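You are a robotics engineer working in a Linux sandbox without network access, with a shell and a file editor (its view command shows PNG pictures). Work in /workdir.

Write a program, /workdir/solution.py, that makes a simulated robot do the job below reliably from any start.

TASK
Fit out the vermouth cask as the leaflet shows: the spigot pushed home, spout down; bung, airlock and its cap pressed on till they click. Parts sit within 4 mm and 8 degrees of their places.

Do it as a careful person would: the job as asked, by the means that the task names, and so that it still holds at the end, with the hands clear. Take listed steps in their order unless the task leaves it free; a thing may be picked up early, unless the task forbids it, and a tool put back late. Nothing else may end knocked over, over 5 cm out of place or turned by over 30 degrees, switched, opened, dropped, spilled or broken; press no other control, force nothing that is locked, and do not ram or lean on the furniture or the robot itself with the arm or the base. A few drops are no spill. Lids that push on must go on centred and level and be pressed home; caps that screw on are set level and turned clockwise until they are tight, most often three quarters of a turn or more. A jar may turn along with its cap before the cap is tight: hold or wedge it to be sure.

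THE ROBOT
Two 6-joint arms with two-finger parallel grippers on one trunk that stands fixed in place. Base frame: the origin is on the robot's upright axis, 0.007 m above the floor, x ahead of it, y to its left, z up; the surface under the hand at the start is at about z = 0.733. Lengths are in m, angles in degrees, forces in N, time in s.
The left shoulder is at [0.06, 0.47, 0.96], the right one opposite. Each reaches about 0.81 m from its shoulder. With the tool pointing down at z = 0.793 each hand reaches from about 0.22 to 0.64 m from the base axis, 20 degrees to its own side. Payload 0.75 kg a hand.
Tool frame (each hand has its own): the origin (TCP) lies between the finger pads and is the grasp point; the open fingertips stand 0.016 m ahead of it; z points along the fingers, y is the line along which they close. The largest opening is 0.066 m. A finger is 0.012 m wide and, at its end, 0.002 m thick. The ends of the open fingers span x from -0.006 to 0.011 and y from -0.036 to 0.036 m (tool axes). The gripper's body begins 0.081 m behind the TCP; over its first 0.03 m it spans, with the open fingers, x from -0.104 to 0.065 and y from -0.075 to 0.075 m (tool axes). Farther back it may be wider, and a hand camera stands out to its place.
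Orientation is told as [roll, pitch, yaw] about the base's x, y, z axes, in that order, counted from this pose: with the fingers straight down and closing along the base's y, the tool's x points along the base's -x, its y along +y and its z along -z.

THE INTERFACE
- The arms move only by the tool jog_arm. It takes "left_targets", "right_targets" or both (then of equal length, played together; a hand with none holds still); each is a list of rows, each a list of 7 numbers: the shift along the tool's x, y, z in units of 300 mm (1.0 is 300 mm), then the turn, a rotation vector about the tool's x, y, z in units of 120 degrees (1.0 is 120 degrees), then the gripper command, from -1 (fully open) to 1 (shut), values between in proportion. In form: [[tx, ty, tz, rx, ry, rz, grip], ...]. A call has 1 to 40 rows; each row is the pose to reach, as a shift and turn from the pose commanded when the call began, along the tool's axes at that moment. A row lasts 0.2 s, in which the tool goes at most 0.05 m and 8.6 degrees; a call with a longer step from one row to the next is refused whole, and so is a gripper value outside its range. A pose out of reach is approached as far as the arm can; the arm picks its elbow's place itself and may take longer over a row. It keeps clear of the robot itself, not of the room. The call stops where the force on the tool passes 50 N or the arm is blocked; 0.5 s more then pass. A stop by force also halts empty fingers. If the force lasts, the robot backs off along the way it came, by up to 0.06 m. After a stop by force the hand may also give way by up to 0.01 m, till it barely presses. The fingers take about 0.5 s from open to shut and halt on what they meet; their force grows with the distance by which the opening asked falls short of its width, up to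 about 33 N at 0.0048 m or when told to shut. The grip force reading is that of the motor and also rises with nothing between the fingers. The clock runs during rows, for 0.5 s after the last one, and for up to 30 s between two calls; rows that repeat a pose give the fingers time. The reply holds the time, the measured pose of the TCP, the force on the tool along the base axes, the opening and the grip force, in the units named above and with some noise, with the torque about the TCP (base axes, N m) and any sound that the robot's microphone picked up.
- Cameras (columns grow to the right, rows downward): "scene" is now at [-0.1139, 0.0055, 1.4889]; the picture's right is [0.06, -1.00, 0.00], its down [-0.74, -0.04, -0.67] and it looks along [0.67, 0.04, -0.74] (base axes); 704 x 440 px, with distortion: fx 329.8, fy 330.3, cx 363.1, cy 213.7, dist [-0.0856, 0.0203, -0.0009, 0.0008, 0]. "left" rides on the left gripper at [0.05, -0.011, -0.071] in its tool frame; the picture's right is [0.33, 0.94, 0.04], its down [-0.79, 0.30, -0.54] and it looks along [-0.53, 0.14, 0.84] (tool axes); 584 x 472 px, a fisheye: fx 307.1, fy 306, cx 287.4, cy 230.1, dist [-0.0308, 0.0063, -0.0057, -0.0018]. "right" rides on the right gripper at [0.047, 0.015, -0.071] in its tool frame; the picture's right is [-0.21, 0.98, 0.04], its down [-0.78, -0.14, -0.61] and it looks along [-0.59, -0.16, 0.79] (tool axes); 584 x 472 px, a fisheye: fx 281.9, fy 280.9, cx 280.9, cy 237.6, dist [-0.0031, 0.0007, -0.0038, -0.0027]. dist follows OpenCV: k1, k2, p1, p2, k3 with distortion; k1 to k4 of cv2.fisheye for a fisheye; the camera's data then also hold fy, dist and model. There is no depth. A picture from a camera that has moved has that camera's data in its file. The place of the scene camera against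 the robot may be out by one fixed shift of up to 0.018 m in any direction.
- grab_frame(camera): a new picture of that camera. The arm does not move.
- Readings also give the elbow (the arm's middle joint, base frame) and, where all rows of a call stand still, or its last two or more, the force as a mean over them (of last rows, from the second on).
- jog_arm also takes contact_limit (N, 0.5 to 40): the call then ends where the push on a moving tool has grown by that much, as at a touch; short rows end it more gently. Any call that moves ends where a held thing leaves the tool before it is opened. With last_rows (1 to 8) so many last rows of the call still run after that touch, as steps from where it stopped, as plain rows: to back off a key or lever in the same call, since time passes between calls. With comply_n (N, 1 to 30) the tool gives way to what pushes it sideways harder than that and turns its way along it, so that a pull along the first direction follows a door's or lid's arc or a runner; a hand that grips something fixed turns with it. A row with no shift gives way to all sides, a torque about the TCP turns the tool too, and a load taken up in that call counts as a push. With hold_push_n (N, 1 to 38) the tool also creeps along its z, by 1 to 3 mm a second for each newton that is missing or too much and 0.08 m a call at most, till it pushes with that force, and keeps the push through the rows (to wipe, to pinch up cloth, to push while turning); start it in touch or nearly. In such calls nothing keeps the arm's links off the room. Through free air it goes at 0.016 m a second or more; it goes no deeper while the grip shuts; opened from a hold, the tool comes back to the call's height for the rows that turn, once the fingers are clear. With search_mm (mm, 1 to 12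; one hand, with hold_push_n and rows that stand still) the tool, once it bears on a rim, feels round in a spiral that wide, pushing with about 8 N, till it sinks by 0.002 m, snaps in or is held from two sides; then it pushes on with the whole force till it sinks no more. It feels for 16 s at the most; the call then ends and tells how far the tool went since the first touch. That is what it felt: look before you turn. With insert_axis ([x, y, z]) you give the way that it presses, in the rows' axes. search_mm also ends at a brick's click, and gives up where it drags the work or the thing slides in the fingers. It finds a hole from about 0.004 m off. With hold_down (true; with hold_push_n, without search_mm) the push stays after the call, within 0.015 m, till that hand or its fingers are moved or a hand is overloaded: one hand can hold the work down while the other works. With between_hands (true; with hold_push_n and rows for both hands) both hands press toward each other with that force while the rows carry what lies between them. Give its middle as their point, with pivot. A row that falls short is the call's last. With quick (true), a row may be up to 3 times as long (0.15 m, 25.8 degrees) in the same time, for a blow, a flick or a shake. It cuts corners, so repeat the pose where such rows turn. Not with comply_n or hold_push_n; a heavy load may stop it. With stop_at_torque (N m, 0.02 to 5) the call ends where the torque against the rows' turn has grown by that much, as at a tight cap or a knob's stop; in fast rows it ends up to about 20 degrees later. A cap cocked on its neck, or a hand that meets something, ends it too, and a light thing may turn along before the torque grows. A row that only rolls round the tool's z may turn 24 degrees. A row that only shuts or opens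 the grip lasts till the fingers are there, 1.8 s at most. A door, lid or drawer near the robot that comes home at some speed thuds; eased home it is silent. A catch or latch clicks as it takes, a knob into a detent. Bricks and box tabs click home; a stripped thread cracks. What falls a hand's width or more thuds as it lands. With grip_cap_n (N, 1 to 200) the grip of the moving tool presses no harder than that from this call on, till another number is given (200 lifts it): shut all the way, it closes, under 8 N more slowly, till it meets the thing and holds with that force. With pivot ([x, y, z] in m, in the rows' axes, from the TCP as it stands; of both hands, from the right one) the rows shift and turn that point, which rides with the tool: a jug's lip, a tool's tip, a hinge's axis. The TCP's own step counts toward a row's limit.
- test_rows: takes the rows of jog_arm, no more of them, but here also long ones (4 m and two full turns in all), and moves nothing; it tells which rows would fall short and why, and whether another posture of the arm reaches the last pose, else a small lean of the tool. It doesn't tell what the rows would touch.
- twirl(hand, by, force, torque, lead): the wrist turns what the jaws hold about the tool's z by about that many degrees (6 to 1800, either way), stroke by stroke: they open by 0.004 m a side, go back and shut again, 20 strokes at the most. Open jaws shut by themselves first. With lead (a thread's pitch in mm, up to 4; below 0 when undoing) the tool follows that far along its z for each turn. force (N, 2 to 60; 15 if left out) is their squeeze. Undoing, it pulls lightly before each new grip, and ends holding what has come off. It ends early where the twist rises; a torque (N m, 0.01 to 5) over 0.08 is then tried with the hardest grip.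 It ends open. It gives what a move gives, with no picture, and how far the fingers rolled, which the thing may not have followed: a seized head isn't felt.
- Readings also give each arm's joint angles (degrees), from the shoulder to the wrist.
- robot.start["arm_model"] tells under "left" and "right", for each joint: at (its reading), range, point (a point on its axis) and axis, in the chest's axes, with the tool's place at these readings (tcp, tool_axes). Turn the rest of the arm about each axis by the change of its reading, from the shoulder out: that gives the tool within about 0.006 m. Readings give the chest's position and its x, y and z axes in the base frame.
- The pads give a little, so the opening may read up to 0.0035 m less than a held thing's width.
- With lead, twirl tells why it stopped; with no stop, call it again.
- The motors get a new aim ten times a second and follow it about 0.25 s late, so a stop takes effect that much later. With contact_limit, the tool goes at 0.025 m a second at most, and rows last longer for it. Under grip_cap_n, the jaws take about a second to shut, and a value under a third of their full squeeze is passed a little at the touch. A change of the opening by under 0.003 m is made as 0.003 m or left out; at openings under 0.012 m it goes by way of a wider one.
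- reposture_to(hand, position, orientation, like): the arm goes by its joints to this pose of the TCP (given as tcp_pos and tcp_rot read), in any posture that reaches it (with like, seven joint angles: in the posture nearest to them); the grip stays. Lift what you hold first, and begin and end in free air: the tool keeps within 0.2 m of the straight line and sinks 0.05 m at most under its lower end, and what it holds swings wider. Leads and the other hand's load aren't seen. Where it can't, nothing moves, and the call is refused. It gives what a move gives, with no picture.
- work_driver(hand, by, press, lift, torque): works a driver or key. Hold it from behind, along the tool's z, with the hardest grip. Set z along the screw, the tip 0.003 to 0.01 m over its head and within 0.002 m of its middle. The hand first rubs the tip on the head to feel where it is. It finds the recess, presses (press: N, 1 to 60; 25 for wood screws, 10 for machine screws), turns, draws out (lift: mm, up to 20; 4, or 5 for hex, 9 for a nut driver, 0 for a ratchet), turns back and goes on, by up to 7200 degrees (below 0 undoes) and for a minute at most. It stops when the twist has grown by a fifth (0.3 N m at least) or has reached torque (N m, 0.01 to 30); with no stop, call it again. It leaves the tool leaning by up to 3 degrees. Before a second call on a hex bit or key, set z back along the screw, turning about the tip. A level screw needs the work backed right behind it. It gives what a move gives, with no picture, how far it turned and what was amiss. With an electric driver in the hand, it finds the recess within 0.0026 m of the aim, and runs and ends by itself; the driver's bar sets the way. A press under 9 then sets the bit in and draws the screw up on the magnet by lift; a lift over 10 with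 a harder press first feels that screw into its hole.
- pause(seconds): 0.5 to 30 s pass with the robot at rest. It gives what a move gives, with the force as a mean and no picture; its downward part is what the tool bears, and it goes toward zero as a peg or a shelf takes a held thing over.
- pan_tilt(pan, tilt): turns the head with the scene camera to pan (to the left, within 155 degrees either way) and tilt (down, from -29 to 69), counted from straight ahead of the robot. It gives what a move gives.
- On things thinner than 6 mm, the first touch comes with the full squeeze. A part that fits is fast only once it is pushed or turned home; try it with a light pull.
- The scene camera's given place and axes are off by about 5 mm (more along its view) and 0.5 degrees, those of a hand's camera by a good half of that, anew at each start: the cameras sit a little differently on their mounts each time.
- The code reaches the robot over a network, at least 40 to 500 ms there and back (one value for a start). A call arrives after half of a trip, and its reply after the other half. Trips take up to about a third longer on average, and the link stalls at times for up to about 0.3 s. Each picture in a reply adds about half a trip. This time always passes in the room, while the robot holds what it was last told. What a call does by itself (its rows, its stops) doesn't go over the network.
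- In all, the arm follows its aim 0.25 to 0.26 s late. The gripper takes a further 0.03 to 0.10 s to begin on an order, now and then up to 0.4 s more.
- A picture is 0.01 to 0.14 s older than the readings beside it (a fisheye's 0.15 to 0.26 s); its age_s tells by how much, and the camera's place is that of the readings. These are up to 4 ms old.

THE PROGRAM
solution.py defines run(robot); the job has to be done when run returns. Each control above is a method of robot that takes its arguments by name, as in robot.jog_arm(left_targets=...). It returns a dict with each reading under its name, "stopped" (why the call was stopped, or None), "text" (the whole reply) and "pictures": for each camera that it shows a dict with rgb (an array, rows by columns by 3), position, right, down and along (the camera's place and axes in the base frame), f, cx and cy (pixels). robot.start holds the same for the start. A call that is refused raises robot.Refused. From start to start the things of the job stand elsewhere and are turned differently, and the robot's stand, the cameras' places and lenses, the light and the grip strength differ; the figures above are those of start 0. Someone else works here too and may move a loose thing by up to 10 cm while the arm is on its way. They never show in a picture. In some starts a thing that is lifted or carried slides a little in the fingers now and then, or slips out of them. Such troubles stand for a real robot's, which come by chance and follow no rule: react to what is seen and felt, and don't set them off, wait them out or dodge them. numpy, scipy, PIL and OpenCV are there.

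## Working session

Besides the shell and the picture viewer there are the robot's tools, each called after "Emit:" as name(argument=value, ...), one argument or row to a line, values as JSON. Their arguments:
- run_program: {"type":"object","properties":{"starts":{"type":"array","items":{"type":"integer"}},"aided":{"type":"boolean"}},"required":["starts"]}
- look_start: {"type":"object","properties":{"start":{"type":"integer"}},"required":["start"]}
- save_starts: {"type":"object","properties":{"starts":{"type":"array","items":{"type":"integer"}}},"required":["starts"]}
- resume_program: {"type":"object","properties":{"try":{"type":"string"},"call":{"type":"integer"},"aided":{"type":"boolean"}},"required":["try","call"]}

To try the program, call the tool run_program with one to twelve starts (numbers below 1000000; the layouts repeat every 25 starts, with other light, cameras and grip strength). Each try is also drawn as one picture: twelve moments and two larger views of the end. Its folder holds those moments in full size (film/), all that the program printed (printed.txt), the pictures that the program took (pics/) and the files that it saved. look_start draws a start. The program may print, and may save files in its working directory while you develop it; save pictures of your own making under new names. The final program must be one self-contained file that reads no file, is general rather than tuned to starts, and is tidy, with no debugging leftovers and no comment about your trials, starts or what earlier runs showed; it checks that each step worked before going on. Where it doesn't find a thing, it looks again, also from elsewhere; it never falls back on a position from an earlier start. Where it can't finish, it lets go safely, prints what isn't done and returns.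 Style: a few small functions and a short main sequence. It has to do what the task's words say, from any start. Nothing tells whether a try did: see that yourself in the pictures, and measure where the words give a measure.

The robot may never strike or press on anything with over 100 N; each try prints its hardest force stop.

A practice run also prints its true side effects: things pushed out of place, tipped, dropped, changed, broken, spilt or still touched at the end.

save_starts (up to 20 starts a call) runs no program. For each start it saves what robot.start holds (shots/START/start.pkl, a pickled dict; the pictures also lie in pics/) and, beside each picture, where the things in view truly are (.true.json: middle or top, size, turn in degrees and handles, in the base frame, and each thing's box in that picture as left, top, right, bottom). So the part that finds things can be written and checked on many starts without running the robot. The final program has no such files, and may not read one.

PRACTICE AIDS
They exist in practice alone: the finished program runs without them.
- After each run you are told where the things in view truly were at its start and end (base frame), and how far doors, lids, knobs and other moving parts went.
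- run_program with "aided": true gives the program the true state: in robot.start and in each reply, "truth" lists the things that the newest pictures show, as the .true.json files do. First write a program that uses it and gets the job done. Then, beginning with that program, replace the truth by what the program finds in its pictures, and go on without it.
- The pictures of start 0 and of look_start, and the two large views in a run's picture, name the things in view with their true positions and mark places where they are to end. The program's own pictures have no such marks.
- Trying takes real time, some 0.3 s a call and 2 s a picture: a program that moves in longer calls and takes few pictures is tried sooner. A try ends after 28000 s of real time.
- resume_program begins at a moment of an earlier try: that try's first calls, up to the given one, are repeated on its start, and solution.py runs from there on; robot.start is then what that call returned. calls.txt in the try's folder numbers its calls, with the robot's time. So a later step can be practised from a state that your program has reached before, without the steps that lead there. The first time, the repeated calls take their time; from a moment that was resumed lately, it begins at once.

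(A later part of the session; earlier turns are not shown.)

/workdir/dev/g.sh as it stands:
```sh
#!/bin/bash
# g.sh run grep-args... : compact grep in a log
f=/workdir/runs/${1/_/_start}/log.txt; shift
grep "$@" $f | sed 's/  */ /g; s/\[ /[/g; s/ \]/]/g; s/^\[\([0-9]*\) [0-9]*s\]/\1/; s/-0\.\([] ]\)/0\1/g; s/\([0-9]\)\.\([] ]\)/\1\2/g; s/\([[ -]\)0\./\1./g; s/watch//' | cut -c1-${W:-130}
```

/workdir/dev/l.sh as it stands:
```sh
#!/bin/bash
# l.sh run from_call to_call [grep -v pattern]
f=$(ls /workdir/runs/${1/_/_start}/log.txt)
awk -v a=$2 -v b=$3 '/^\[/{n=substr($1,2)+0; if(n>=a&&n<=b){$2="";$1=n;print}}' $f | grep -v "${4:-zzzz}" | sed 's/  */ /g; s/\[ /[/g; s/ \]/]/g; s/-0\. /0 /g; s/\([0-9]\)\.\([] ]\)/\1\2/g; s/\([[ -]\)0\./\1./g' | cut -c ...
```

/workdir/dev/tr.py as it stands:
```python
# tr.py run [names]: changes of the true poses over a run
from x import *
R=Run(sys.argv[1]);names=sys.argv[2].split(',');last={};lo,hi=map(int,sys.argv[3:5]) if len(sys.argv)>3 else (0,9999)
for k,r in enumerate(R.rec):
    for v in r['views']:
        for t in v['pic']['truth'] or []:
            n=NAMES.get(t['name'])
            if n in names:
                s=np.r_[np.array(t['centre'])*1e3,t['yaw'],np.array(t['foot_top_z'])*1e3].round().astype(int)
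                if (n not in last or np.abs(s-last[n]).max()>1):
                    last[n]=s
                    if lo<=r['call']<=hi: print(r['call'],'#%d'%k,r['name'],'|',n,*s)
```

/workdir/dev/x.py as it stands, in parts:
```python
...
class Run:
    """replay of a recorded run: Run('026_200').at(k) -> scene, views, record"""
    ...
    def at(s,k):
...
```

Emit:
run_program(
  starts=[511,513,521,522,523,524,500,501,503,504,505,506],
  aided=true,
)

```text
start 511: the program ran to its end; ended at 827 s after 375 calls; force stops 0; side effects: none; picture: runs/041_start511/film.png
truly, at the start (base frame, m): vermouth cask middle [0.394, 0.13, 0.833], turned -70.0 degrees; wooden spigot middle [0.416, 0.274, 0.75], turned -147.0 degrees; spigot handle middle [0.474, -0.044, 0.757], turned 176.0 degrees; copper drip cup middle [0.237, 0.408, 0.75], turned 155.0 degrees; airlock float middle [0.363, -0.056, 0.762], turned 43.0 degrees; bored bung middle [0.61, -0.171, 0.75], turned 125.0 degrees; airlock cap middle [0.407, -0.211, 0.75], turned -89.0 degrees; fittings block middle [0.586, -0.045, 0.748], turned -71.0 degrees; tap rest middle [0.311, 0.349, 0.757], turned -99.0 degrees; leaflet middle [0.524, 0.431, 0.873], turned -58.0 degrees
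truly, at the end (base frame, m): vermouth cask middle [0.396, 0.13, 0.833], turned -70.0 degrees; wooden spigot middle [0.332, 0.106, 0.806], turned -70.0 degrees; spigot handle middle [0.299, 0.094, 0.829], turned 111.0 degrees; copper drip cup middle [0.3, 0.093, 0.762], turned 12.0 degrees; airlock float middle [0.438, 0.144, 0.98], turned 58.0 degrees; bored bung middle [0.438, 0.146, 0.932], turned 116.0 degrees; airlock body middle [0.438, 0.146, 0.961], turned -158.0 degrees; airlock cap middle [0.438, 0.146, 1.0], turned -97.0 degrees; tap rest middle [0.311, 0.349, 0.757], turned -99.0 degrees; leaflet middle [0.524, 0.431, 0.873], turned -58.0 degrees
All parts are fitted.
casL airL _ casL cupL > spiL > spiL hanR > bunR > airL > floL > capR > hanL hanL | fitted 7 | real 1296 cpu 158

start 513: the program ran to its end; ended at 2433 s after 955 calls; force stops 0; side effects: vc bell on the floor; picture: runs/041_start513/film.png
truly, at the start (base frame, m): vermouth cask middle [0.426, 0.184, 0.838], turned -95.0 degrees; wooden spigot middle [0.498, 0.353, 0.75], turned 73.0 degrees; spigot handle middle [0.559, -0.174, 0.757], turned 12.0 degrees; copper drip cup middle [0.25, 0.43, 0.75], turned -131.0 degrees; airlock float middle [0.614, 0.116, 0.763], turned -139.0 degrees; bored bung middle [0.441, 0.012, 0.75], turned -49.0 degrees; airlock body middle [0.452, -0.067, 0.756], turned 125.0 degrees; airlock cap middle [0.33, 0.02, 0.75], turned 37.0 degrees; fittings block middle [0.559, -0.051, 0.748], turned -78.0 degrees
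truly, at the end (base frame, m): vermouth cask middle [0.425, 0.184, 0.838], turned -95.0 degrees; wooden spigot middle [0.353, 0.19, 0.81], turned -95.0 degrees; spigot handle middle [0.316, 0.193, 0.833], turned 86.0 degrees; copper drip cup middle [0.315, 0.193, 0.763], turned 59.0 degrees; airlock float middle [0.285, 0.974, 0.009], turned 11.0 degrees; bored bung middle [0.472, 0.18, 0.942], turned -112.0 degrees; airlock body middle [0.472, 0.18, 0.973], turned -118.0 degrees; airlock cap middle [0.33, 0.02, 0.75], turned 37.0 degrees; tap rest middle [0.444, 0.432, 0.758], turned -85.0 degrees
Looking again, because the float is not where it should be
Looking again, because no hand can take the float to its seat
Looking again, because no hand can take the float to its seat
Looking again, because no hand can take the float to its seat
Looking again, because no hand can take the float to its seat
Looking again, because no hand can take the float to its seat
Looking again, because no hand can take the float to its seat
Looking again, because no hand can take the float to its seat
Looking again, because no hand can take the float to its seat
Looking again, because no hand can take the float to its seat
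Looking again, because no hand can take the float to its seat
Looking again, because no hand can take the float to its seat
Not fitted: float, cap
casL floL _ ! casL cupL > spiL > spiL hanR > bunL > airR > ! ! ! ! ! ! ! ! ! ! ! | fitted 5 | real 2557 cpu 512

start 521: the program ran to its end; ended at 2147 s after 876 calls; force stops 0; side effects: none; picture: runs/041_start521/film.png
truly, at the start (base frame, m): vermouth cask middle [0.347, 0.179, 0.841], turned -88.0 degrees; wooden spigot middle [0.37, 0.505, 0.755], turned 5.0 degrees; spigot handle middle [0.573, -0.202, 0.762], turned -164.0 degrees; copper drip cup middle [0.458, 0.318, 0.755], turned 137.0 degrees; airlock float middle [0.376, -0.187, 0.768], turned 104.0 degrees; bored bung middle [0.33, 0.044, 0.755], turned -56.0 degrees; airlock body middle [0.255, -0.14, 0.761], turned -38.0 degrees; airlock cap middle [0.594, 0.071, 0.755], turned -128.0 degrees; fittings block middle [0.481, -0.045, 0.782], turned -110.0 degrees; tap rest middle [0.365, 0.353, 0.763], turned -79.0 degrees
truly, at the end (base frame, m): vermouth cask middle [0.347, 0.179, 0.841], turned -88.0 degrees; spigot handle middle [0.241, 0.176, 0.836], turned -89.0 degrees; copper drip cup middle [0.243, 0.176, 0.767], turned -110.0 degrees; airlock float middle [0.376, -0.187, 0.768], turned 104.0 degrees; airlock body middle [0.255, -0.14, 0.761], turned -38.0 degrees; airlock cap middle [0.594, 0.071, 0.755], turned -128.0 degrees; tap rest middle [0.365, 0.353, 0.763], turned -79.0 degrees; leaflet middle [0.628, 0.376, 0.885], turned -81.0 degrees
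Looking again, because the airlock is not where it should be
Looking again, because the airlock is not where it should be
Looking again, because the airlock is not where it should be
Looking again, because the airlock was not found
Looking again, because the airlock is not where it should be
Looking again, because no hand can take the airlock to its seat
Looking again, because no hand can take the airlock to its seat
Looking again, because no hand can take the airlock to its seat
Looking again, because no hand can take the airlock to its seat
Looking again, because no hand can take the airlock to its seat
Looking again, because no hand can take the airlock to its seat
Looking again, because the cap was not found
Not fitted: airlock, float, cap
cupL > spiL > spiL hanR > hanL bunL > airR ! airR ! airR ! ! airR ! ! ! ! ! ! ! ! | fitted 4 | real 2301 cpu 468

start 522: the program ran to its end; ended at 713 s after 288 calls; force stops 0; side effects: none; picture: runs/041_start522/film.png
truly, at the start (base frame, m): vermouth cask middle [0.481, 0.104, 0.845], turned -87.0 degrees; wooden spigot middle [0.635, 0.425, 0.757], turned -74.0 degrees; spigot handle middle [0.467, -0.001, 0.766], turned -129.0 degrees; copper drip cup middle [0.439, -0.087, 0.759], turned 122.0 degrees; airlock float middle [0.358, -0.025, 0.772], turned -179.0 degrees; bored bung middle [0.507, -0.27, 0.759], turned -176.0 degrees; airlock body middle [0.358, -0.098, 0.765], turned -100.0 degrees; airlock cap middle [0.384, 0.32, 0.759], turned 96.0 degrees; fittings block middle [0.558, -0.126, 0.757], turned -79.0 degrees
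truly, at the end (base frame, m): vermouth cask middle [0.483, 0.102, 0.845], turned -87.0 degrees; wooden spigot middle [0.413, 0.098, 0.817], turned -87.0 degrees; spigot handle middle [0.376, 0.096, 0.84], turned -90.0 degrees; copper drip cup middle [0.377, 0.096, 0.771], turned 71.0 degrees; airlock float middle [0.53, 0.105, 0.997], turned 152.0 degrees; bored bung middle [0.529, 0.105, 0.947], turned -170.0 degrees; airlock body middle [0.529, 0.105, 0.977], turned -124.0 degrees; airlock cap middle [0.529, 0.105, 1.017], turned 133.0 degrees
All parts are fitted.
cupR > spiL > hanR > hanL bunR > airR > floL > capL > hanL | fitted 7 | real 1146 cpu 142

start 523: the program ran to its end; ended at 2071 s after 916 calls; force stops 0; side effects: none; picture: runs/041_start523/film.png
truly, at the start (base frame, m): vermouth cask middle [0.462, 0.053, 0.838], turned -91.0 degrees; wooden spigot middle [0.566, 0.146, 0.764], turned 97.0 degrees; spigot handle middle [0.448, -0.117, 0.763], turned 94.0 degrees; copper drip cup middle [0.503, -0.073, 0.757], turned -63.0 degrees; airlock float middle [0.374, -0.32, 0.768], turned 31.0 degrees; bored bung middle [0.389, -0.173, 0.756], turned -1.0 degrees; airlock body middle [0.637, -0.082, 0.762], turned 133.0 degrees; airlock cap middle [0.33, 0.171, 0.756], turned 48.0 degrees; fittings block middle [0.526, -0.218, 0.754], turned -84.0 degrees; tap rest middle [0.523, 0.294, 0.763], turned -81.0 degrees; leaflet middle [0.723, 0.211, 0.871], turned -85.0 degrees
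truly, at the end (base frame, m): vermouth cask middle [0.455, 0.063, 0.838], turned -90.0 degrees; wooden spigot middle [0.566, 0.146, 0.764], turned 97.0 degrees; spigot handle middle [0.448, -0.117, 0.763], turned 94.0 degrees; copper drip cup middle [0.503, -0.073, 0.757], turned -63.0 degrees; airlock float middle [0.374, -0.32, 0.768], turned 31.0 degrees; bored bung middle [0.389, -0.173, 0.756], turned -1.0 degrees; airlock body middle [0.637, -0.082, 0.762], turned 133.0 degrees; airlock cap middle [0.33, 0.171, 0.756], turned 48.0 degrees; tap rest middle [0.523, 0.294, 0.763], turned -81.0 degrees
Looking again, because no hand can set the spigot aside
Looking again, because no hand can set the spigot aside
Looking again, because no hand can set the spigot aside
Looking again, because no hand can set the spigot aside
Looking again, because no hand can set the spigot aside
Looking again, because no hand can set the spigot aside
Looking again, because no hand can set the spigot aside
Looking again, because no hand can set the spigot aside
Looking again, because no hand can set the spigot aside
Looking again, because no hand can set the spigot aside
Looking again, because no hand can set the spigot aside
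Looking again, because no hand can set the spigot aside
Not fitted: cup, spigot, handle, bung, airlock, float, cap
casL ! casL ! ! ! casL ! casL ! casL ! casL ! casL ! casL ! casL ! ! | fitted 0 | real 2054 cpu 320

start 524: the program ran to its end; ended at 878 s after 396 calls; force stops 0; side effects: none; picture: runs/041_start524/film.png
truly, at the start (base frame, m): vermouth cask middle [0.409, 0.057, 0.838], turned -102.0 degrees; wooden spigot middle [0.387, 0.157, 0.757], turned 175.0 degrees; spigot handle middle [0.316, -0.124, 0.764], turned -13.0 degrees; copper drip cup middle [0.518, 0.236, 0.758], turned 57.0 degrees; airlock float middle [0.37, -0.1, 0.769], turned 75.0 degrees; bored bung middle [0.457, -0.062, 0.757], turned -99.0 degrees; airlock body middle [0.298, -0.28, 0.763], turned -72.0 degrees; airlock cap middle [0.407, -0.305, 0.757], turned -156.0 degrees; fittings block middle [0.428, -0.181, 0.783], turned -96.0 degrees; tap rest middle [0.422, 0.32, 0.765], turned -45.0 degrees
truly, at the end (base frame, m): vermouth cask middle [0.409, 0.057, 0.838], turned -102.0 degrees; wooden spigot middle [0.345, 0.07, 0.812], turned -102.0 degrees; spigot handle middle [0.312, 0.076, 0.833], turned -101.0 degrees; copper drip cup middle [0.313, 0.077, 0.769], turned 153.0 degrees; airlock float middle [0.452, 0.047, 0.979], turned 112.0 degrees; bored bung middle [0.451, 0.048, 0.932], turned -27.0 degrees; airlock body middle [0.451, 0.048, 0.961], turned -115.0 degrees; airlock cap middle [0.451, 0.048, 0.998], turned 167.0 degrees; tap rest middle [0.422, 0.32, 0.765], turned -45.0 degrees; fittings block middle [0.428, -0.181, 0.783], turned -96.0 degrees
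Looking again, because the cup is not where it should be
All parts are fitted.
cupL ! cupL > spiL > spiL hanR > bunR _ bunL > airR > floL > capR > hanL | fitted 7 | real 1403 cpu 171

start 500: the program ran to its end; ended at 1162 s after 470 calls; force stops 0; side effects: none; picture: runs/041_start500/film.png
truly, at the start (base frame, m): vermouth cask middle [0.46, -0.038, 0.827], turned -94.0 degrees; wooden spigot middle [0.642, 0.28, 0.746], turned -45.0 degrees; spigot handle middle [0.407, 0.121, 0.752], turned -90.0 degrees; copper drip cup middle [0.357, 0.243, 0.746], turned 59.0 degrees; airlock float middle [0.561, -0.212, 0.758], turned -90.0 degrees; bored bung middle [0.272, -0.377, 0.746], turned -157.0 degrees; airlock body middle [0.308, -0.155, 0.752], turned 87.0 degrees; airlock cap middle [0.28, -0.238, 0.746], turned 161.0 degrees; tap rest middle [0.579, 0.169, 0.753], turned -97.0 degrees
truly, at the end (base frame, m): vermouth cask middle [0.463, -0.042, 0.827], turned -94.0 degrees; wooden spigot middle [0.397, -0.038, 0.801], turned -94.0 degrees; spigot handle middle [0.362, -0.035, 0.822], turned -94.0 degrees; copper drip cup middle [0.364, -0.036, 0.757], turned -22.0 degrees; airlock float middle [0.508, -0.045, 0.969], turned -111.0 degrees; bored bung middle [0.507, -0.045, 0.922], turned 100.0 degrees; airlock body middle [0.507, -0.045, 0.951], turned -33.0 degrees; airlock cap middle [0.507, -0.045, 0.988], turned 44.0 degrees; fittings block middle [0.46, -0.346, 0.744], turned -83.0 degrees
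Looking again, because the cup is not where it should be
Looking again, because stopped in row 16 (right hand): the held thing left the tool; the commanded pose is now the measured one
All parts are fitted.
cupL ! cupL > spiL > spiL spiR hanL > bunR > airR > ! airR > floR > capR > hanR | fitted 7 | real 1616 cpu 213

start 501: the program ran to its end; ended at 595 s after 298 calls; force stops 0; side effects: none; picture: runs/041_start501/film.png
truly, at the start (base frame, m): vermouth cask middle [0.392, 0.012, 0.834], turned -103.0 degrees; wooden spigot middle [0.395, 0.303, 0.754], turned -88.0 degrees; spigot handle middle [0.342, 0.23, 0.761], turned 36.0 degrees; copper drip cup middle [0.218, -0.342, 0.754], turned -88.0 degrees; airlock float middle [0.239, -0.222, 0.766], turned 152.0 degrees; bored bung middle [0.237, -0.063, 0.754], turned 136.0 degrees; airlock body middle [0.514, -0.171, 0.76], turned -89.0 degrees; airlock cap middle [0.502, 0.188, 0.754], turned 28.0 degrees; fittings block middle [0.406, -0.249, 0.78], turned -88.0 degrees; tap rest middle [0.437, 0.237, 0.761], turned -99.0 degrees; leaflet middle [0.657, 0.129, 0.87], turned -100.0 degrees
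truly, at the end (base frame, m): vermouth cask middle [0.392, 0.012, 0.834], turned -103.0 degrees; wooden spigot middle [0.328, 0.026, 0.808], turned -103.0 degrees; spigot handle middle [0.295, 0.034, 0.829], turned -103.0 degrees; copper drip cup middle [0.296, 0.033, 0.766], turned 48.0 degrees; airlock float middle [0.435, 0.003, 0.975], turned 54.0 degrees; bored bung middle [0.434, 0.003, 0.928], turned 46.0 degrees; airlock body middle [0.434, 0.003, 0.957], turned -96.0 degrees; airlock cap middle [0.434, 0.003, 0.993], turned 106.0 degrees; fittings block middle [0.406, -0.249, 0.78], turned -88.0 degrees; tap rest middle [0.437, 0.237, 0.761], turned -99.0 degrees
All parts are fitted.
cupR > spiL > spiL hanL > bunR > airR > floR > capL > hanL | fitted 7 | real 1143 cpu 143

start 503: the program ran to its end; ended at 704 s after 317 calls; force stops 0; side effects: none; picture: runs/041_start503/film.png
truly, at the start (base frame, m): vermouth cask middle [0.459, 0.181, 0.828], turned -109.0 degrees; wooden spigot middle [0.43, 0.378, 0.746], turned 62.0 degrees; spigot handle middle [0.256, -0.026, 0.753], turned 122.0 degrees; copper drip cup middle [0.605, 0.344, 0.746], turned -3.0 degrees; airlock float middle [0.366, 0.026, 0.758], turned 120.0 degrees; bored bung middle [0.447, -0.264, 0.746], turned 168.0 degrees; airlock body middle [0.48, 0.03, 0.752], turned 131.0 degrees; airlock cap middle [0.347, -0.155, 0.746], turned 153.0 degrees; tap rest middle [0.525, 0.323, 0.753], turned -100.0 degrees; fittings block middle [0.496, -0.154, 0.744], turned -65.0 degrees; leaflet middle [0.728, 0.265, 0.861], turned -101.0 degrees
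truly, at the end (base frame, m): vermouth cask middle [0.459, 0.181, 0.828], turned -109.0 degrees; wooden spigot middle [0.397, 0.203, 0.801], turned -109.0 degrees; spigot handle middle [0.364, 0.215, 0.823], turned 70.0 degrees; copper drip cup middle [0.365, 0.214, 0.758], turned -5.0 degrees; airlock float middle [0.499, 0.168, 0.971], turned 129.0 degrees; bored bung middle [0.501, 0.167, 0.924], turned 41.0 degrees; airlock body middle [0.501, 0.167, 0.952], turned -161.0 degrees; airlock cap middle [0.501, 0.167, 0.99], turned 170.0 degrees; tap rest middle [0.525, 0.323, 0.753], turned -100.0 degrees
All parts are fitted.
cupL > spiL > spiL hanL > bunR _ bunL > airR > floL > capL > hanL | fitted 7 | real 1196 cpu 145

start 504: the program ran to its end; ended at 691 s after 338 calls; force stops 0; side effects: none; picture: runs/041_start504/film.png
truly, at the start (base frame, m): vermouth cask middle [0.332, 0.129, 0.832], turned -103.0 degrees; wooden spigot middle [0.266, 0.389, 0.752], turned -176.0 degrees; spigot handle middle [0.593, -0.083, 0.758], turned 102.0 degrees; copper drip cup middle [0.314, -0.15, 0.752], turned -25.0 degrees; airlock float middle [0.263, -0.045, 0.764], turned -17.0 degrees; bored bung middle [0.473, -0.242, 0.752], turned -54.0 degrees; airlock body middle [0.324, -0.266, 0.757], turned 21.0 degrees; airlock cap middle [0.22, 0.311, 0.752], turned -38.0 degrees; tap rest middle [0.338, 0.299, 0.759], turned -136.0 degrees; fittings block middle [0.477, -0.091, 0.75], turned -52.0 degrees; leaflet middle [0.601, 0.286, 0.868], turned -81.0 degrees
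truly, at the end (base frame, m): vermouth cask middle [0.332, 0.129, 0.832], turned -103.0 degrees; wooden spigot middle [0.269, 0.144, 0.806], turned -103.0 degrees; spigot handle middle [0.235, 0.152, 0.828], turned 77.0 degrees; copper drip cup middle [0.236, 0.152, 0.763], turned -35.0 degrees; airlock float middle [0.375, 0.118, 0.974], turned 8.0 degrees; bored bung middle [0.375, 0.119, 0.927], turned -87.0 degrees; airlock body middle [0.375, 0.119, 0.956], turned -111.0 degrees; airlock cap middle [0.375, 0.119, 0.993], turned 104.0 degrees; tap rest middle [0.338, 0.299, 0.759], turned -136.0 degrees; leaflet middle [0.601, 0.286, 0.868], turned -81.0 degrees
All parts are fitted.
cupR _ cupL > spiL > spiL hanR > hanL bunR > airR > floL > capL > hanL | fitted 7 | real 1211 cpu 145

start 505: the program ran to its end; ended at 566 s after 290 calls; force stops 0; side effects: none; picture: runs/041_start505/film.png
truly, at the start (base frame, m): vermouth cask middle [0.341, 0.093, 0.843], turned -81.0 degrees; wooden spigot middle [0.395, 0.261, 0.762], turned 18.0 degrees; spigot handle middle [0.293, -0.033, 0.769], turned 140.0 degrees; copper drip cup middle [0.235, 0.371, 0.762], turned 175.0 degrees; airlock float middle [0.572, -0.088, 0.774], turned 180.0 degrees; bored bung middle [0.445, -0.213, 0.762], turned -86.0 degrees; airlock body middle [0.227, -0.156, 0.768], turned 104.0 degrees; airlock cap middle [0.374, -0.153, 0.762], turned 26.0 degrees; fittings block middle [0.45, -0.092, 0.76], turned -79.0 degrees; tap rest middle [0.331, 0.349, 0.769], turned -79.0 degrees; leaflet middle [0.553, 0.363, 0.878], turned -81.0 degrees
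truly, at the end (base frame, m): vermouth cask middle [0.341, 0.093, 0.843], turned -81.0 degrees; wooden spigot middle [0.276, 0.083, 0.817], turned -81.0 degrees; spigot handle middle [0.242, 0.077, 0.838], turned 98.0 degrees; copper drip cup middle [0.242, 0.078, 0.774], turned 4.0 degrees; tap rest middle [0.331, 0.349, 0.769], turned -79.0 degrees; leaflet middle [0.553, 0.363, 0.878], turned -81.0 degrees
All parts are fitted.
cupL > spiL > spiL hanR > bunR > airR > floR > capL > hanL | fitted 7 | real 1149 cpu 146

start 506: the program ran to its end; ended at 810 s after 389 calls; force stops 0; side effects: none; picture: runs/041_start506/film.png
truly, at the start (base frame, m): vermouth cask middle [0.379, 0.101, 0.836], turned -87.0 degrees; wooden spigot middle [0.451, 0.383, 0.746], turned 76.0 degrees; spigot handle middle [0.271, -0.229, 0.754], turned 108.0 degrees; copper drip cup middle [0.327, -0.047, 0.746], turned 138.0 degrees; airlock float middle [0.569, -0.174, 0.759], turned -72.0 degrees; bored bung middle [0.535, -0.108, 0.746], turned -137.0 degrees; airlock body middle [0.429, -0.255, 0.757], turned -116.0 degrees; airlock cap middle [0.315, 0.241, 0.746], turned 0.0 degrees; fittings block middle [0.441, -0.144, 0.744], turned -85.0 degrees
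truly, at the end (base frame, m): vermouth cask middle [0.379, 0.101, 0.836], turned -87.0 degrees; wooden spigot middle [0.306, 0.098, 0.807], turned -87.0 degrees; spigot handle middle [0.268, 0.096, 0.831], turned -88.0 degrees; copper drip cup middle [0.269, 0.096, 0.759], turned 155.0 degrees; airlock float middle [0.428, 0.103, 0.993], turned -79.0 degrees; bored bung middle [0.427, 0.104, 0.941], turned -88.0 degrees; airlock body middle [0.427, 0.104, 0.973], turned -95.0 degrees; airlock cap middle [0.427, 0.104, 1.014], turned 45.0 degrees; tap rest middle [0.366, 0.382, 0.754], turned -69.0 degrees
Looking again, because the way is out of reach
All parts are fitted.
cupL > spiL > spiL hanR > ! _ hanR > bunR > airR > floR > capL > hanL | fitted 7 | real 1305 cpu 158
```

```bash
cd /workdir; dev/l.sh 041_513 55 125 | head -50; python3 dev/tr.py 041_513 float | head; cat dev/x.py | head -70
```

```text
60 survey#0
60 cask [.81] [0 0 0 0 0 -0]
60 STOCK#1 cask [431 180 839] z1.00; leaflet [665 377 863] z1.00; table [500 0 713] z1.00; block [224 629 749] z-1.00; rest [453 428 758] z1.00; cup [257 427 749] z1.00; 
60 VISIT#2 cask left cost .5 tilt 0 h 199 w 39.7 at [479 175 738] q [-40 20 85 0 75 -124]
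67 cask [.81] [0 .2 -.1 0 0 0]
67 watch#3 cask table [.82, .81] [.1 .4 -.3 0 0 .1]
69 settle 1 [0 .2 .1 0 .1 -0] F [3.2 -1.7 6.1]
70 width 39.2
77 settle 4 [-3.2 -2.6 -.5 .1 -.3 -.6] F [16.3 -9.7 -.9]
81 cask [.83] [0 -.8 -.8 -.4 .1 -.2]
81 VISIT#4 float left cost 2.1 tilt 30 h 25 w 26.0 at [620 110 737] q [-28 59 48 -21 50 -135]
85 cask [.48] [.1 -.4 .2 .1 0 -0]
85 watch#5 float table [.51, .49] [-.4 .3 .5 0 0 -.3]
90 settle 4 [1.8 .6 -2.2 0 .1 -.1] F [-.5 .3 2.2]
91 width 24.5
92 SET_DOWN#6 float left cost .8 tilt 30 h 25 w 26.0 at [370 590 738] q [2 20 125 41 49 50]
97 watch#7 float hand [.45, .46] [.1 .1 -.6 -.5 -2.5 -.3]
100 settle 3 [.4 0 -.5 .1 .3 .2] F [7.6 -.5 -8.7]
102 TEXT jog_arm ['heard: thud']
105 SETBACK the float is not where it should be ['bring_out', 'carry', 'set_down', 'watch'] [41.8, 65.9]
105 watch#8 float table [.15, .15] [0 0 0 0 0 0]
60 #0 None | float 614 116 763 -139 736 789
97 #7 float | float 360 591 794 24 767 820
105 #8 float | float 285 974 9 11 -5 24
# dev helpers on top of src/*.py
import os;os.environ["OPENBLAS_NUM_THREADS"]="1"
import glob,pickle,sys,os,time
for _f in sorted(glob.glob('/workdir/src/*.py')): exec(compile(open(_f).read(),_f,'exec'))
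np.set_printoptions(precision=1,suppress=True,linewidth=200)
LAY=pickle.load(open('/workdir/dev/layouts.pkl','rb'))
def lay_k(n):
    T=LAY[n%25]['truth'];return sum(T['vermouth cask']['size'])*1e3/(278+144+196)
def lay_cask(t,k):
    return pose([t['centre'][0]*1e3,t['centre'][1]*1e3,t['foot_top_z'][0]*1e3],(t['yaw']+90)*DEG*Z)@pose(46*k*X)
def lay_arms(robot,n):
    A=[Arm(robot,s) for s in('left','right')];L=LAY[n%25]
    for a,x in zip(A,(L['x'][:12],L['x'][36:48])):
        a.errors=np.array([np.zeros(6),x[:6],np.r_[x[6:9]*1e3,x[9:]]])
    return A
def extra(r): return [l for l in r['text'].split('\n') if not l.startswith(('left','right','chest','head','t:'))]

from plot import grid,panel
def old_views(d,calibrated=True):
    V=pickle.load(open('/workdir/'+d+'/V.pkl','rb'));A={};out=[]
    for v in V:
        s=v['side']
        if s not in A:
            a=A[s]=Arm.__new__(Arm);a.side=s;a.sign=1 if s=='left' else -1;a.shoulder=np.array([60,470*a.sign,960.]);x=(v['x'][:12] if s=='left' else v['x'][36:48])*calibrated
            a.errors=np.array([np.zeros(6),x[:6],np.r_[x[6:9]*1e3,x[9:]]]);a.stated_mount=v['M'].copy();a.stated_mount[:3,3]*=1e3;a.held=None;a.grip=66
        a=A[s];a.reading=v['q'];a.width=v['w']*1e3;w=View(a,v['pic']);w.tag=v['tag'];w.truth={t['name']:t for t in v['truth'] or []};w.other=v.get('other');out.append(w)
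    return out
def crop(view,c,half,n=300,things=(),screens=(),gamma=.75,dots=True):
    z=unit(c-view.eye);x=unit(np.cross(z,Z+1e-3*X));y=np.cross(z,x);g=np.linspace(-half,half,n)
    im=cv2.remap(view.picture['rgb'],view.project(c+g[None,:,None]*x+g[:,None,None]*y).astype(np.float32),None,cv2.INTER_CUBIC)[...,::-1]
    im=(255*(im/255.)**gamma).astype(np.uint8).copy()
    for t in things:
        P,_=t.outline(view.eye)
        if t.name!='finger': P=P[view.sees(P,[s for s in screens if s.name!=t.name])]
        r=P-view.eye;r=r[r@z>0];r=r/(r@z)[:,None]*norm(c-view.eye)
        for u,v in (np.c_[r@x,r@y]+half)/(2*half)*(n-1):
            if 0<=u<n-1 and 0<=v<n-1: im[int(v):int(v)+2,int(u):int(u)+2]=(0,255,0)
    return im
NAMES={'vermouth cask':'cask','wooden spigot':'spigot','spigot handle':'handle','copper drip cup':'cup','airlock float':'float','bored bung':'bung','airlock body':'airlock','airlock cap':'cap','fittings block':'block','tap rest':'rest','leaflet':'leaflet'}
def shape_of(n): return globals()[n.upper()]
def lay_world(n):
    E,k,P=pickle.load(open('/workdir/dev/truths.pkl','rb'))[n%25];T={m:Thing(m,shape_of(m),p,k) for m,p in P.items() if m!='leaflet'}
    a,b,c=np.array(LAY[n%25]['truth']['leaflet']['size'])*1e3
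    T['leaflet']=Thing('leaflet',Shape(np.r_[box((-a/2,a/2),(-b/2,b/2),(0,8)),box((-a/2,a/2),(b/2-45,b/2),[c])]),P['leaflet'])
    T['table']=Thing('table',Shape(box((0,1e3),(-1e3,1e3),(-50,0))),pose(T['cask'].pose[2,3]*Z));T['platform']=PLATFORM
    return E,T
def lay_views(n):
    V=old_views(LAY[n]['dir']);E,T=lay_world(n);V[0].arm.errors,V[8].arm.errors=E
    for v in V:v.locate()
    return V,T
def cal_err(V,E,z=745):
    """per arm: rms/max shift (mm) of table points between the present calibration and E, after a common rigid fit"""
    P=np.stack(np.meshgrid(np.arange(200,660,50.),np.arange(-400,500,50.),[z]),-1).reshape(-1,3);A=[];B=[];S=[]
    for v in V:
        C=v.camera_for(E[v.arm.side=='right']);p=P[v.sees(P)&(norm(P-v.eye,axis=1)<550)];r=apply(inv(C),p)@v.camera[:3,:3].T;d=v.eye+r-p;u=unit(r);M=np.eye(3)-u[:,:,None]*u[:,None]
        A.append(M@np.concatenate([np.tile(np.eye(3),(len(p),1,1)),skew(p)],2));B.append(M@d[...,None]);S+=[v.arm.side]*len(p)
    A=np.concatenate(A).reshape(-1,6);B=np.concatenate(B).ravel();e=norm((B-A@np.linalg.lstsq(A,B)[0]).reshape(-1,3),axis=1);S=np.array(S)
    return np.array([[np.sqrt((e[S==s]**2).mean()),e[S==s].max()] for s in('left','right')]).ravel()
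def lay_scene(n):
    st=pickle.load(open('/workdir/dev/stage2.pkl','rb'));s3=pickle.load(open('/workdir/dev/stage3.pkl','rb'));V=old_views(LAY[n]['dir'],False)[:16];S=Scene.__new__(Scene);S.arms=[V[0].arm,V[8].arm]
    V[0].arm.errors,V[8].arm.errors=s3[n][0]
    for v in V:v.locate();v.arm.load=None
    S.things={k:Thing(k,shape_of(k),*p) for k,p in s3[n][1].items()};S.table_top=s3[n][2];S.fitted=set();S.snapped=set();S.corrected=[];S.drawn_out=0;S.letdowns=[];return S,V
class Run:
    """replay of a recorded run: Run('026_200').at(k) -> scene, views, record"""
    def __init__(s,name):
        s.d=glob.glob('/workdir/runs/'+name.replace('_start','_').replace('_','_start'))[0];s.rec=[];s.name=s.d.split('/')[-1].replace('start','')
        with open(s.d+'/rec.pkl','rb') as f:
            while f.peek(1): s.rec.append(pickle.load(f))
        s.pics=sorted([p for p in glob.glob(s.d+'/pics/*.png') if '/000_' not in p],key=lambda p:int(p.split('/')[-1].split('_')[0]))
```

View /workdir/runs/041_start513/film.png

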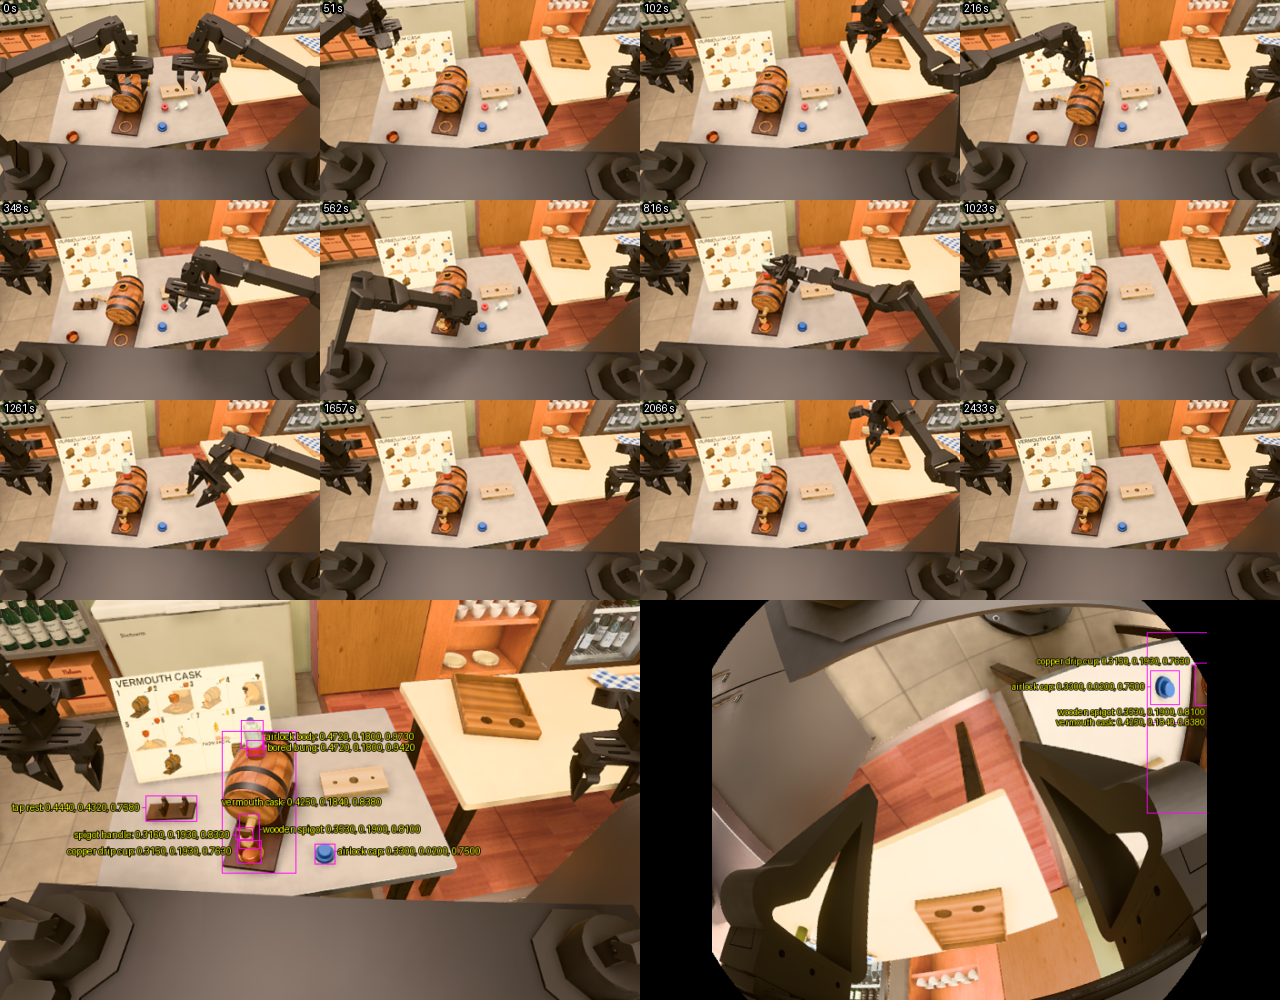

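```bash
cd /workdir; sed -n 70,100p dev/x.py; cat dev/st.py; dev/g.sh 041_521 -E "STOCK|airlock" | cut -c1-200 | head -30; W=400 dev/g.sh 041_523 -E "STOCK" | head -3; dev/l.sh 041_523 60 150 STOCK| head -20
```

```text
        s.pics=sorted([p for p in glob.glob(s.d+'/pics/*.png') if '/000_' not in p],key=lambda p:int(p.split('/')[-1].split('_')[0]))
    def at(s,k):
        r=s.rec[k];S=Scene.__new__(Scene);S.things={n:Thing(n,shape_of(n),p.copy(),c) for n,(p,c) in r['things'].items()};S.arms=[]
        S.fitted={S.things[n] for n in r['fitted']};S.snapped={S.things[n] for n in r['snapped']};S.corrected=[];S.drawn_out=r.get('drawn_out',0);S.letdowns=[];S.table_top=r['top'];V=[]
        for d in r['arms']:
            a=Arm.__new__(Arm);vars(a).update({k:v.copy() if isinstance(v,np.ndarray) else v for k,v in d.items()});a.load=S.things.get(a.load);S.arms.append(a)
        for v in r['views']:
            a=S.arms[v['side']=='right'];keep=a.reading,a.width;a.reading,a.width=v['reading'],v['width']
            V.append(View(a,dict(v['pic'],rgb=cv2.imread(s.pics[v['pic']['no']-1])[...,::-1].copy())));a.reading,a.width=keep
            V[-1].truth={NAMES.get(t['name']):t for t in v['pic']['truth'] or []}
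        return S,V,r
D6=np.repeat([1,DEG],3)
def full(view,S,names=('cask',),gamma=.7):
    im=(255*(view.picture['rgb'][...,::-1]/255.)**gamma).astype(np.uint8).copy()
    for n in names:
        t=S.things[n] if isinstance(n,str) else n;P=t.outline(view.eye)[0];P=P[view.sees(P,[s for s in S.around() if s.name!=t.name])]
        for u,v in view.project(P): im[int(v+.5)-1:int(v+.5)+1,int(u+.5)-1:int(u+.5)+1]=(0,255,0)
    return im
# st.py run k seeds: replay of take_stock on survey record k
from x import *
import x
def stock(name,k,seed=0):
    S,V,r=Run(name).at(k);x.DICE=np.random.default_rng(seed);S.survey=lambda s:V;T={}
    for v in V:T.update(v.truth)
    log=[]
    def f(t,*a):
        m,p=find(t,*a);log.append('%s %.2f %.0f'%(t.name,m,norm(replace(t,pose=p).middle-np.array(T[t.name]['centre'])*1e3) if t.name in T else -1));return m,p
    x.find=f
    try:S.take_stock()
    except Setback as e: log.append(str(e))
    print(name,k,seed,'|'.join(log),flush=True);return S,V,T
if __name__=='__main__':
    for seed in range(int(sys.argv[3])): stock(sys.argv[1],int(sys.argv[2]),seed)
60 STOCK#1 cask [342 177 841] z1.00; leaflet [615 277 886] z1.00; table [500 0 718] z1.00; block [478 -47 782] z0.00; rest [360 35
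206 VISIT#44 airlock right cost 1.1 tilt 9 h 52 w 38.3 at [428 -530 763] q [-17 15 126 14 39 -36]
214 SETBACK the airlock is not where it should be ['fit_parts', 'carry', 'visit', ''] [51.0, 53.8]
214 #45 airlock table [.15, .13] [0 0 0 0 0 0]
275 STOCK#47 airlock [392 -533 761] z-.08; missing []
275 VISIT#48 airlock right cost 1.2 tilt 9 h 38 w 38.3 at [425 -529 763] q [-16 16 124 14 39 -34]
279 SETBACK the airlock is not where it should be ['fit_parts', 'carry', 'visit', ''] [65.8, 53.8]
279 #49 airlock table [.11, .1] [0 0 0 0 0 0]
339 STOCK#51 missing []
339 VISIT#52 airlock right cost 2.6 tilt 35 h 52 w 38.3 at [422 -529 763] q [-27 10 148 -81 -24 54]
344 SETBACK the airlock is not where it should be ['fit_parts', 'carry', 'visit', ''] [65.8, 53.8]
344 #53 airlock table [.1, .07] [0 0 0 0 0 0]
405 SETBACK the airlock was not found ['_run_code', '<module>', 'run', 'take_stock'] [65.8, 65.8]
464 STOCK#56 airlock [396 -532 760] z-.06; missing []
464 VISIT#57 airlock right cost 2.9 tilt 34 h 38 w 38.3 at [429 -528 762] q [-24 12 143 -88 -23 63]
469 SETBACK the airlock is not where it should be ['fit_parts', 'carry', 'visit', ''] [65.8, 53.8]
469 #58 airlock table [.11, .11] [0 0 0 0 0 0]
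529 STOCK#60 airlock [366 337 762] z-.17; missing []
529 SETBACK no hand can take the airlock to its seat ['run', 'assemble', 'fit_parts', 'plan_carry'] [65.8, 65.8]
587 STOCK#62 missing []
587 SETBACK no hand can take the airlock to its seat ['run', 'assemble', 'fit_parts', 'plan_carry'] [65.8, 65.8]
644 STOCK#64 missing []
644 SETBACK no hand can take the airlock to its seat ['run', 'assemble', 'fit_parts', 'plan_carry'] [65.8, 65.8]
699 STOCK#66 missing []
699 SETBACK no hand can take the airlock to its seat ['run', 'assemble', 'fit_parts', 'plan_carry'] [65.8, 65.8]
758 STOCK#68 missing []
758 SETBACK no hand can take the airlock to its seat ['run', 'assemble', 'fit_parts', 'plan_carry'] [65.8, 65.8]
816 STOCK#70 missing []
816 SETBACK no hand can take the airlock to its seat ['run', 'assemble', 'fit_parts', 'plan_carry'] [65.8, 65.8]
60 STOCK#1 cask [463 52 838] z1.00; leaflet [704 210 871] z1.00; table [500 0 720] z1.00; block [527 -218 755] z-1.00; rest [522 294 764] z1.00; cup [503 -72 756] z1.00; spigot [566 145 765] z0.04; handle [449 -117 764] z1.00; bung [390 -174 757] z1.00; float [376 -321 769] z1.00; cap [329 170 756] z1.00; airlock [639 -81 763] z-.00; missing []
143 STOCK#5 missing []
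224 STOCK#9 missing []
60 survey#0
60 cask [.81] [-.1 0 .1 0 0 0]
60 VISIT#2 cask left cost .7 tilt 20 h 183 w 36.5 at [507 52 745] q [-40 40 55 -16 73 -126]
67 cask [.87] [.2 .2 -.2 0 0 .1]
67 watch#3 cask table [.87, .87] [.3 .2 -.3 0 0 .1]
69 settle 1 [-.5 -.6 -.4 .1 .2 -.3] F [4.8 -2.7 6.4]
70 width 36.1
76 settle 4 [-6 -4.6 -1.9 .5 -.3 -1] F [-15.8 17.8 -1.8]
80 cask [.86] [-.7 -.4 .4 -.2 .1 -.2]
80 SETBACK no hand can set the spigot aside ['run', 'assemble', 'bring_out', 'plan_aside'] [53.7, 66.0]
143 survey#4
143 cask [.79] [-.1 -.1 .1 0 0 -0]
143 VISIT#6 cask left cost .7 tilt 20 h 183 w 36.5 at [481 59 745] q [-37 47 42 -16 79 -126]
150 cask [.86] [-.1 .1 .1 0 0 .1]
150 watch#7 cask table [.87, .86] [0 .1 0 0 0 .2]
```

```bash
cd /workdir/dev; cat > sv.py <<'EOF'
# sv.py run k : montage of the survey's views
from x import *
S,V,r=Run(sys.argv[1]).at(int(sys.argv[2]))
ims=[cv2.resize(v.picture['rgb'][...,::-1],None,fx=.55,fy=.55,interpolation=cv2.INTER_AREA) for v in V]
cv2.imwrite(sys.argv[3] if len(sys.argv)>3 else 'v.jpg',np.vstack([np.hstack(ims[i:i+4]) for i in range(0,16,4)]))
EOF
python3 sv.py 041_521 0; python3 sv.py 041_513 0 v2.jpg
```

```text
(no output)
```

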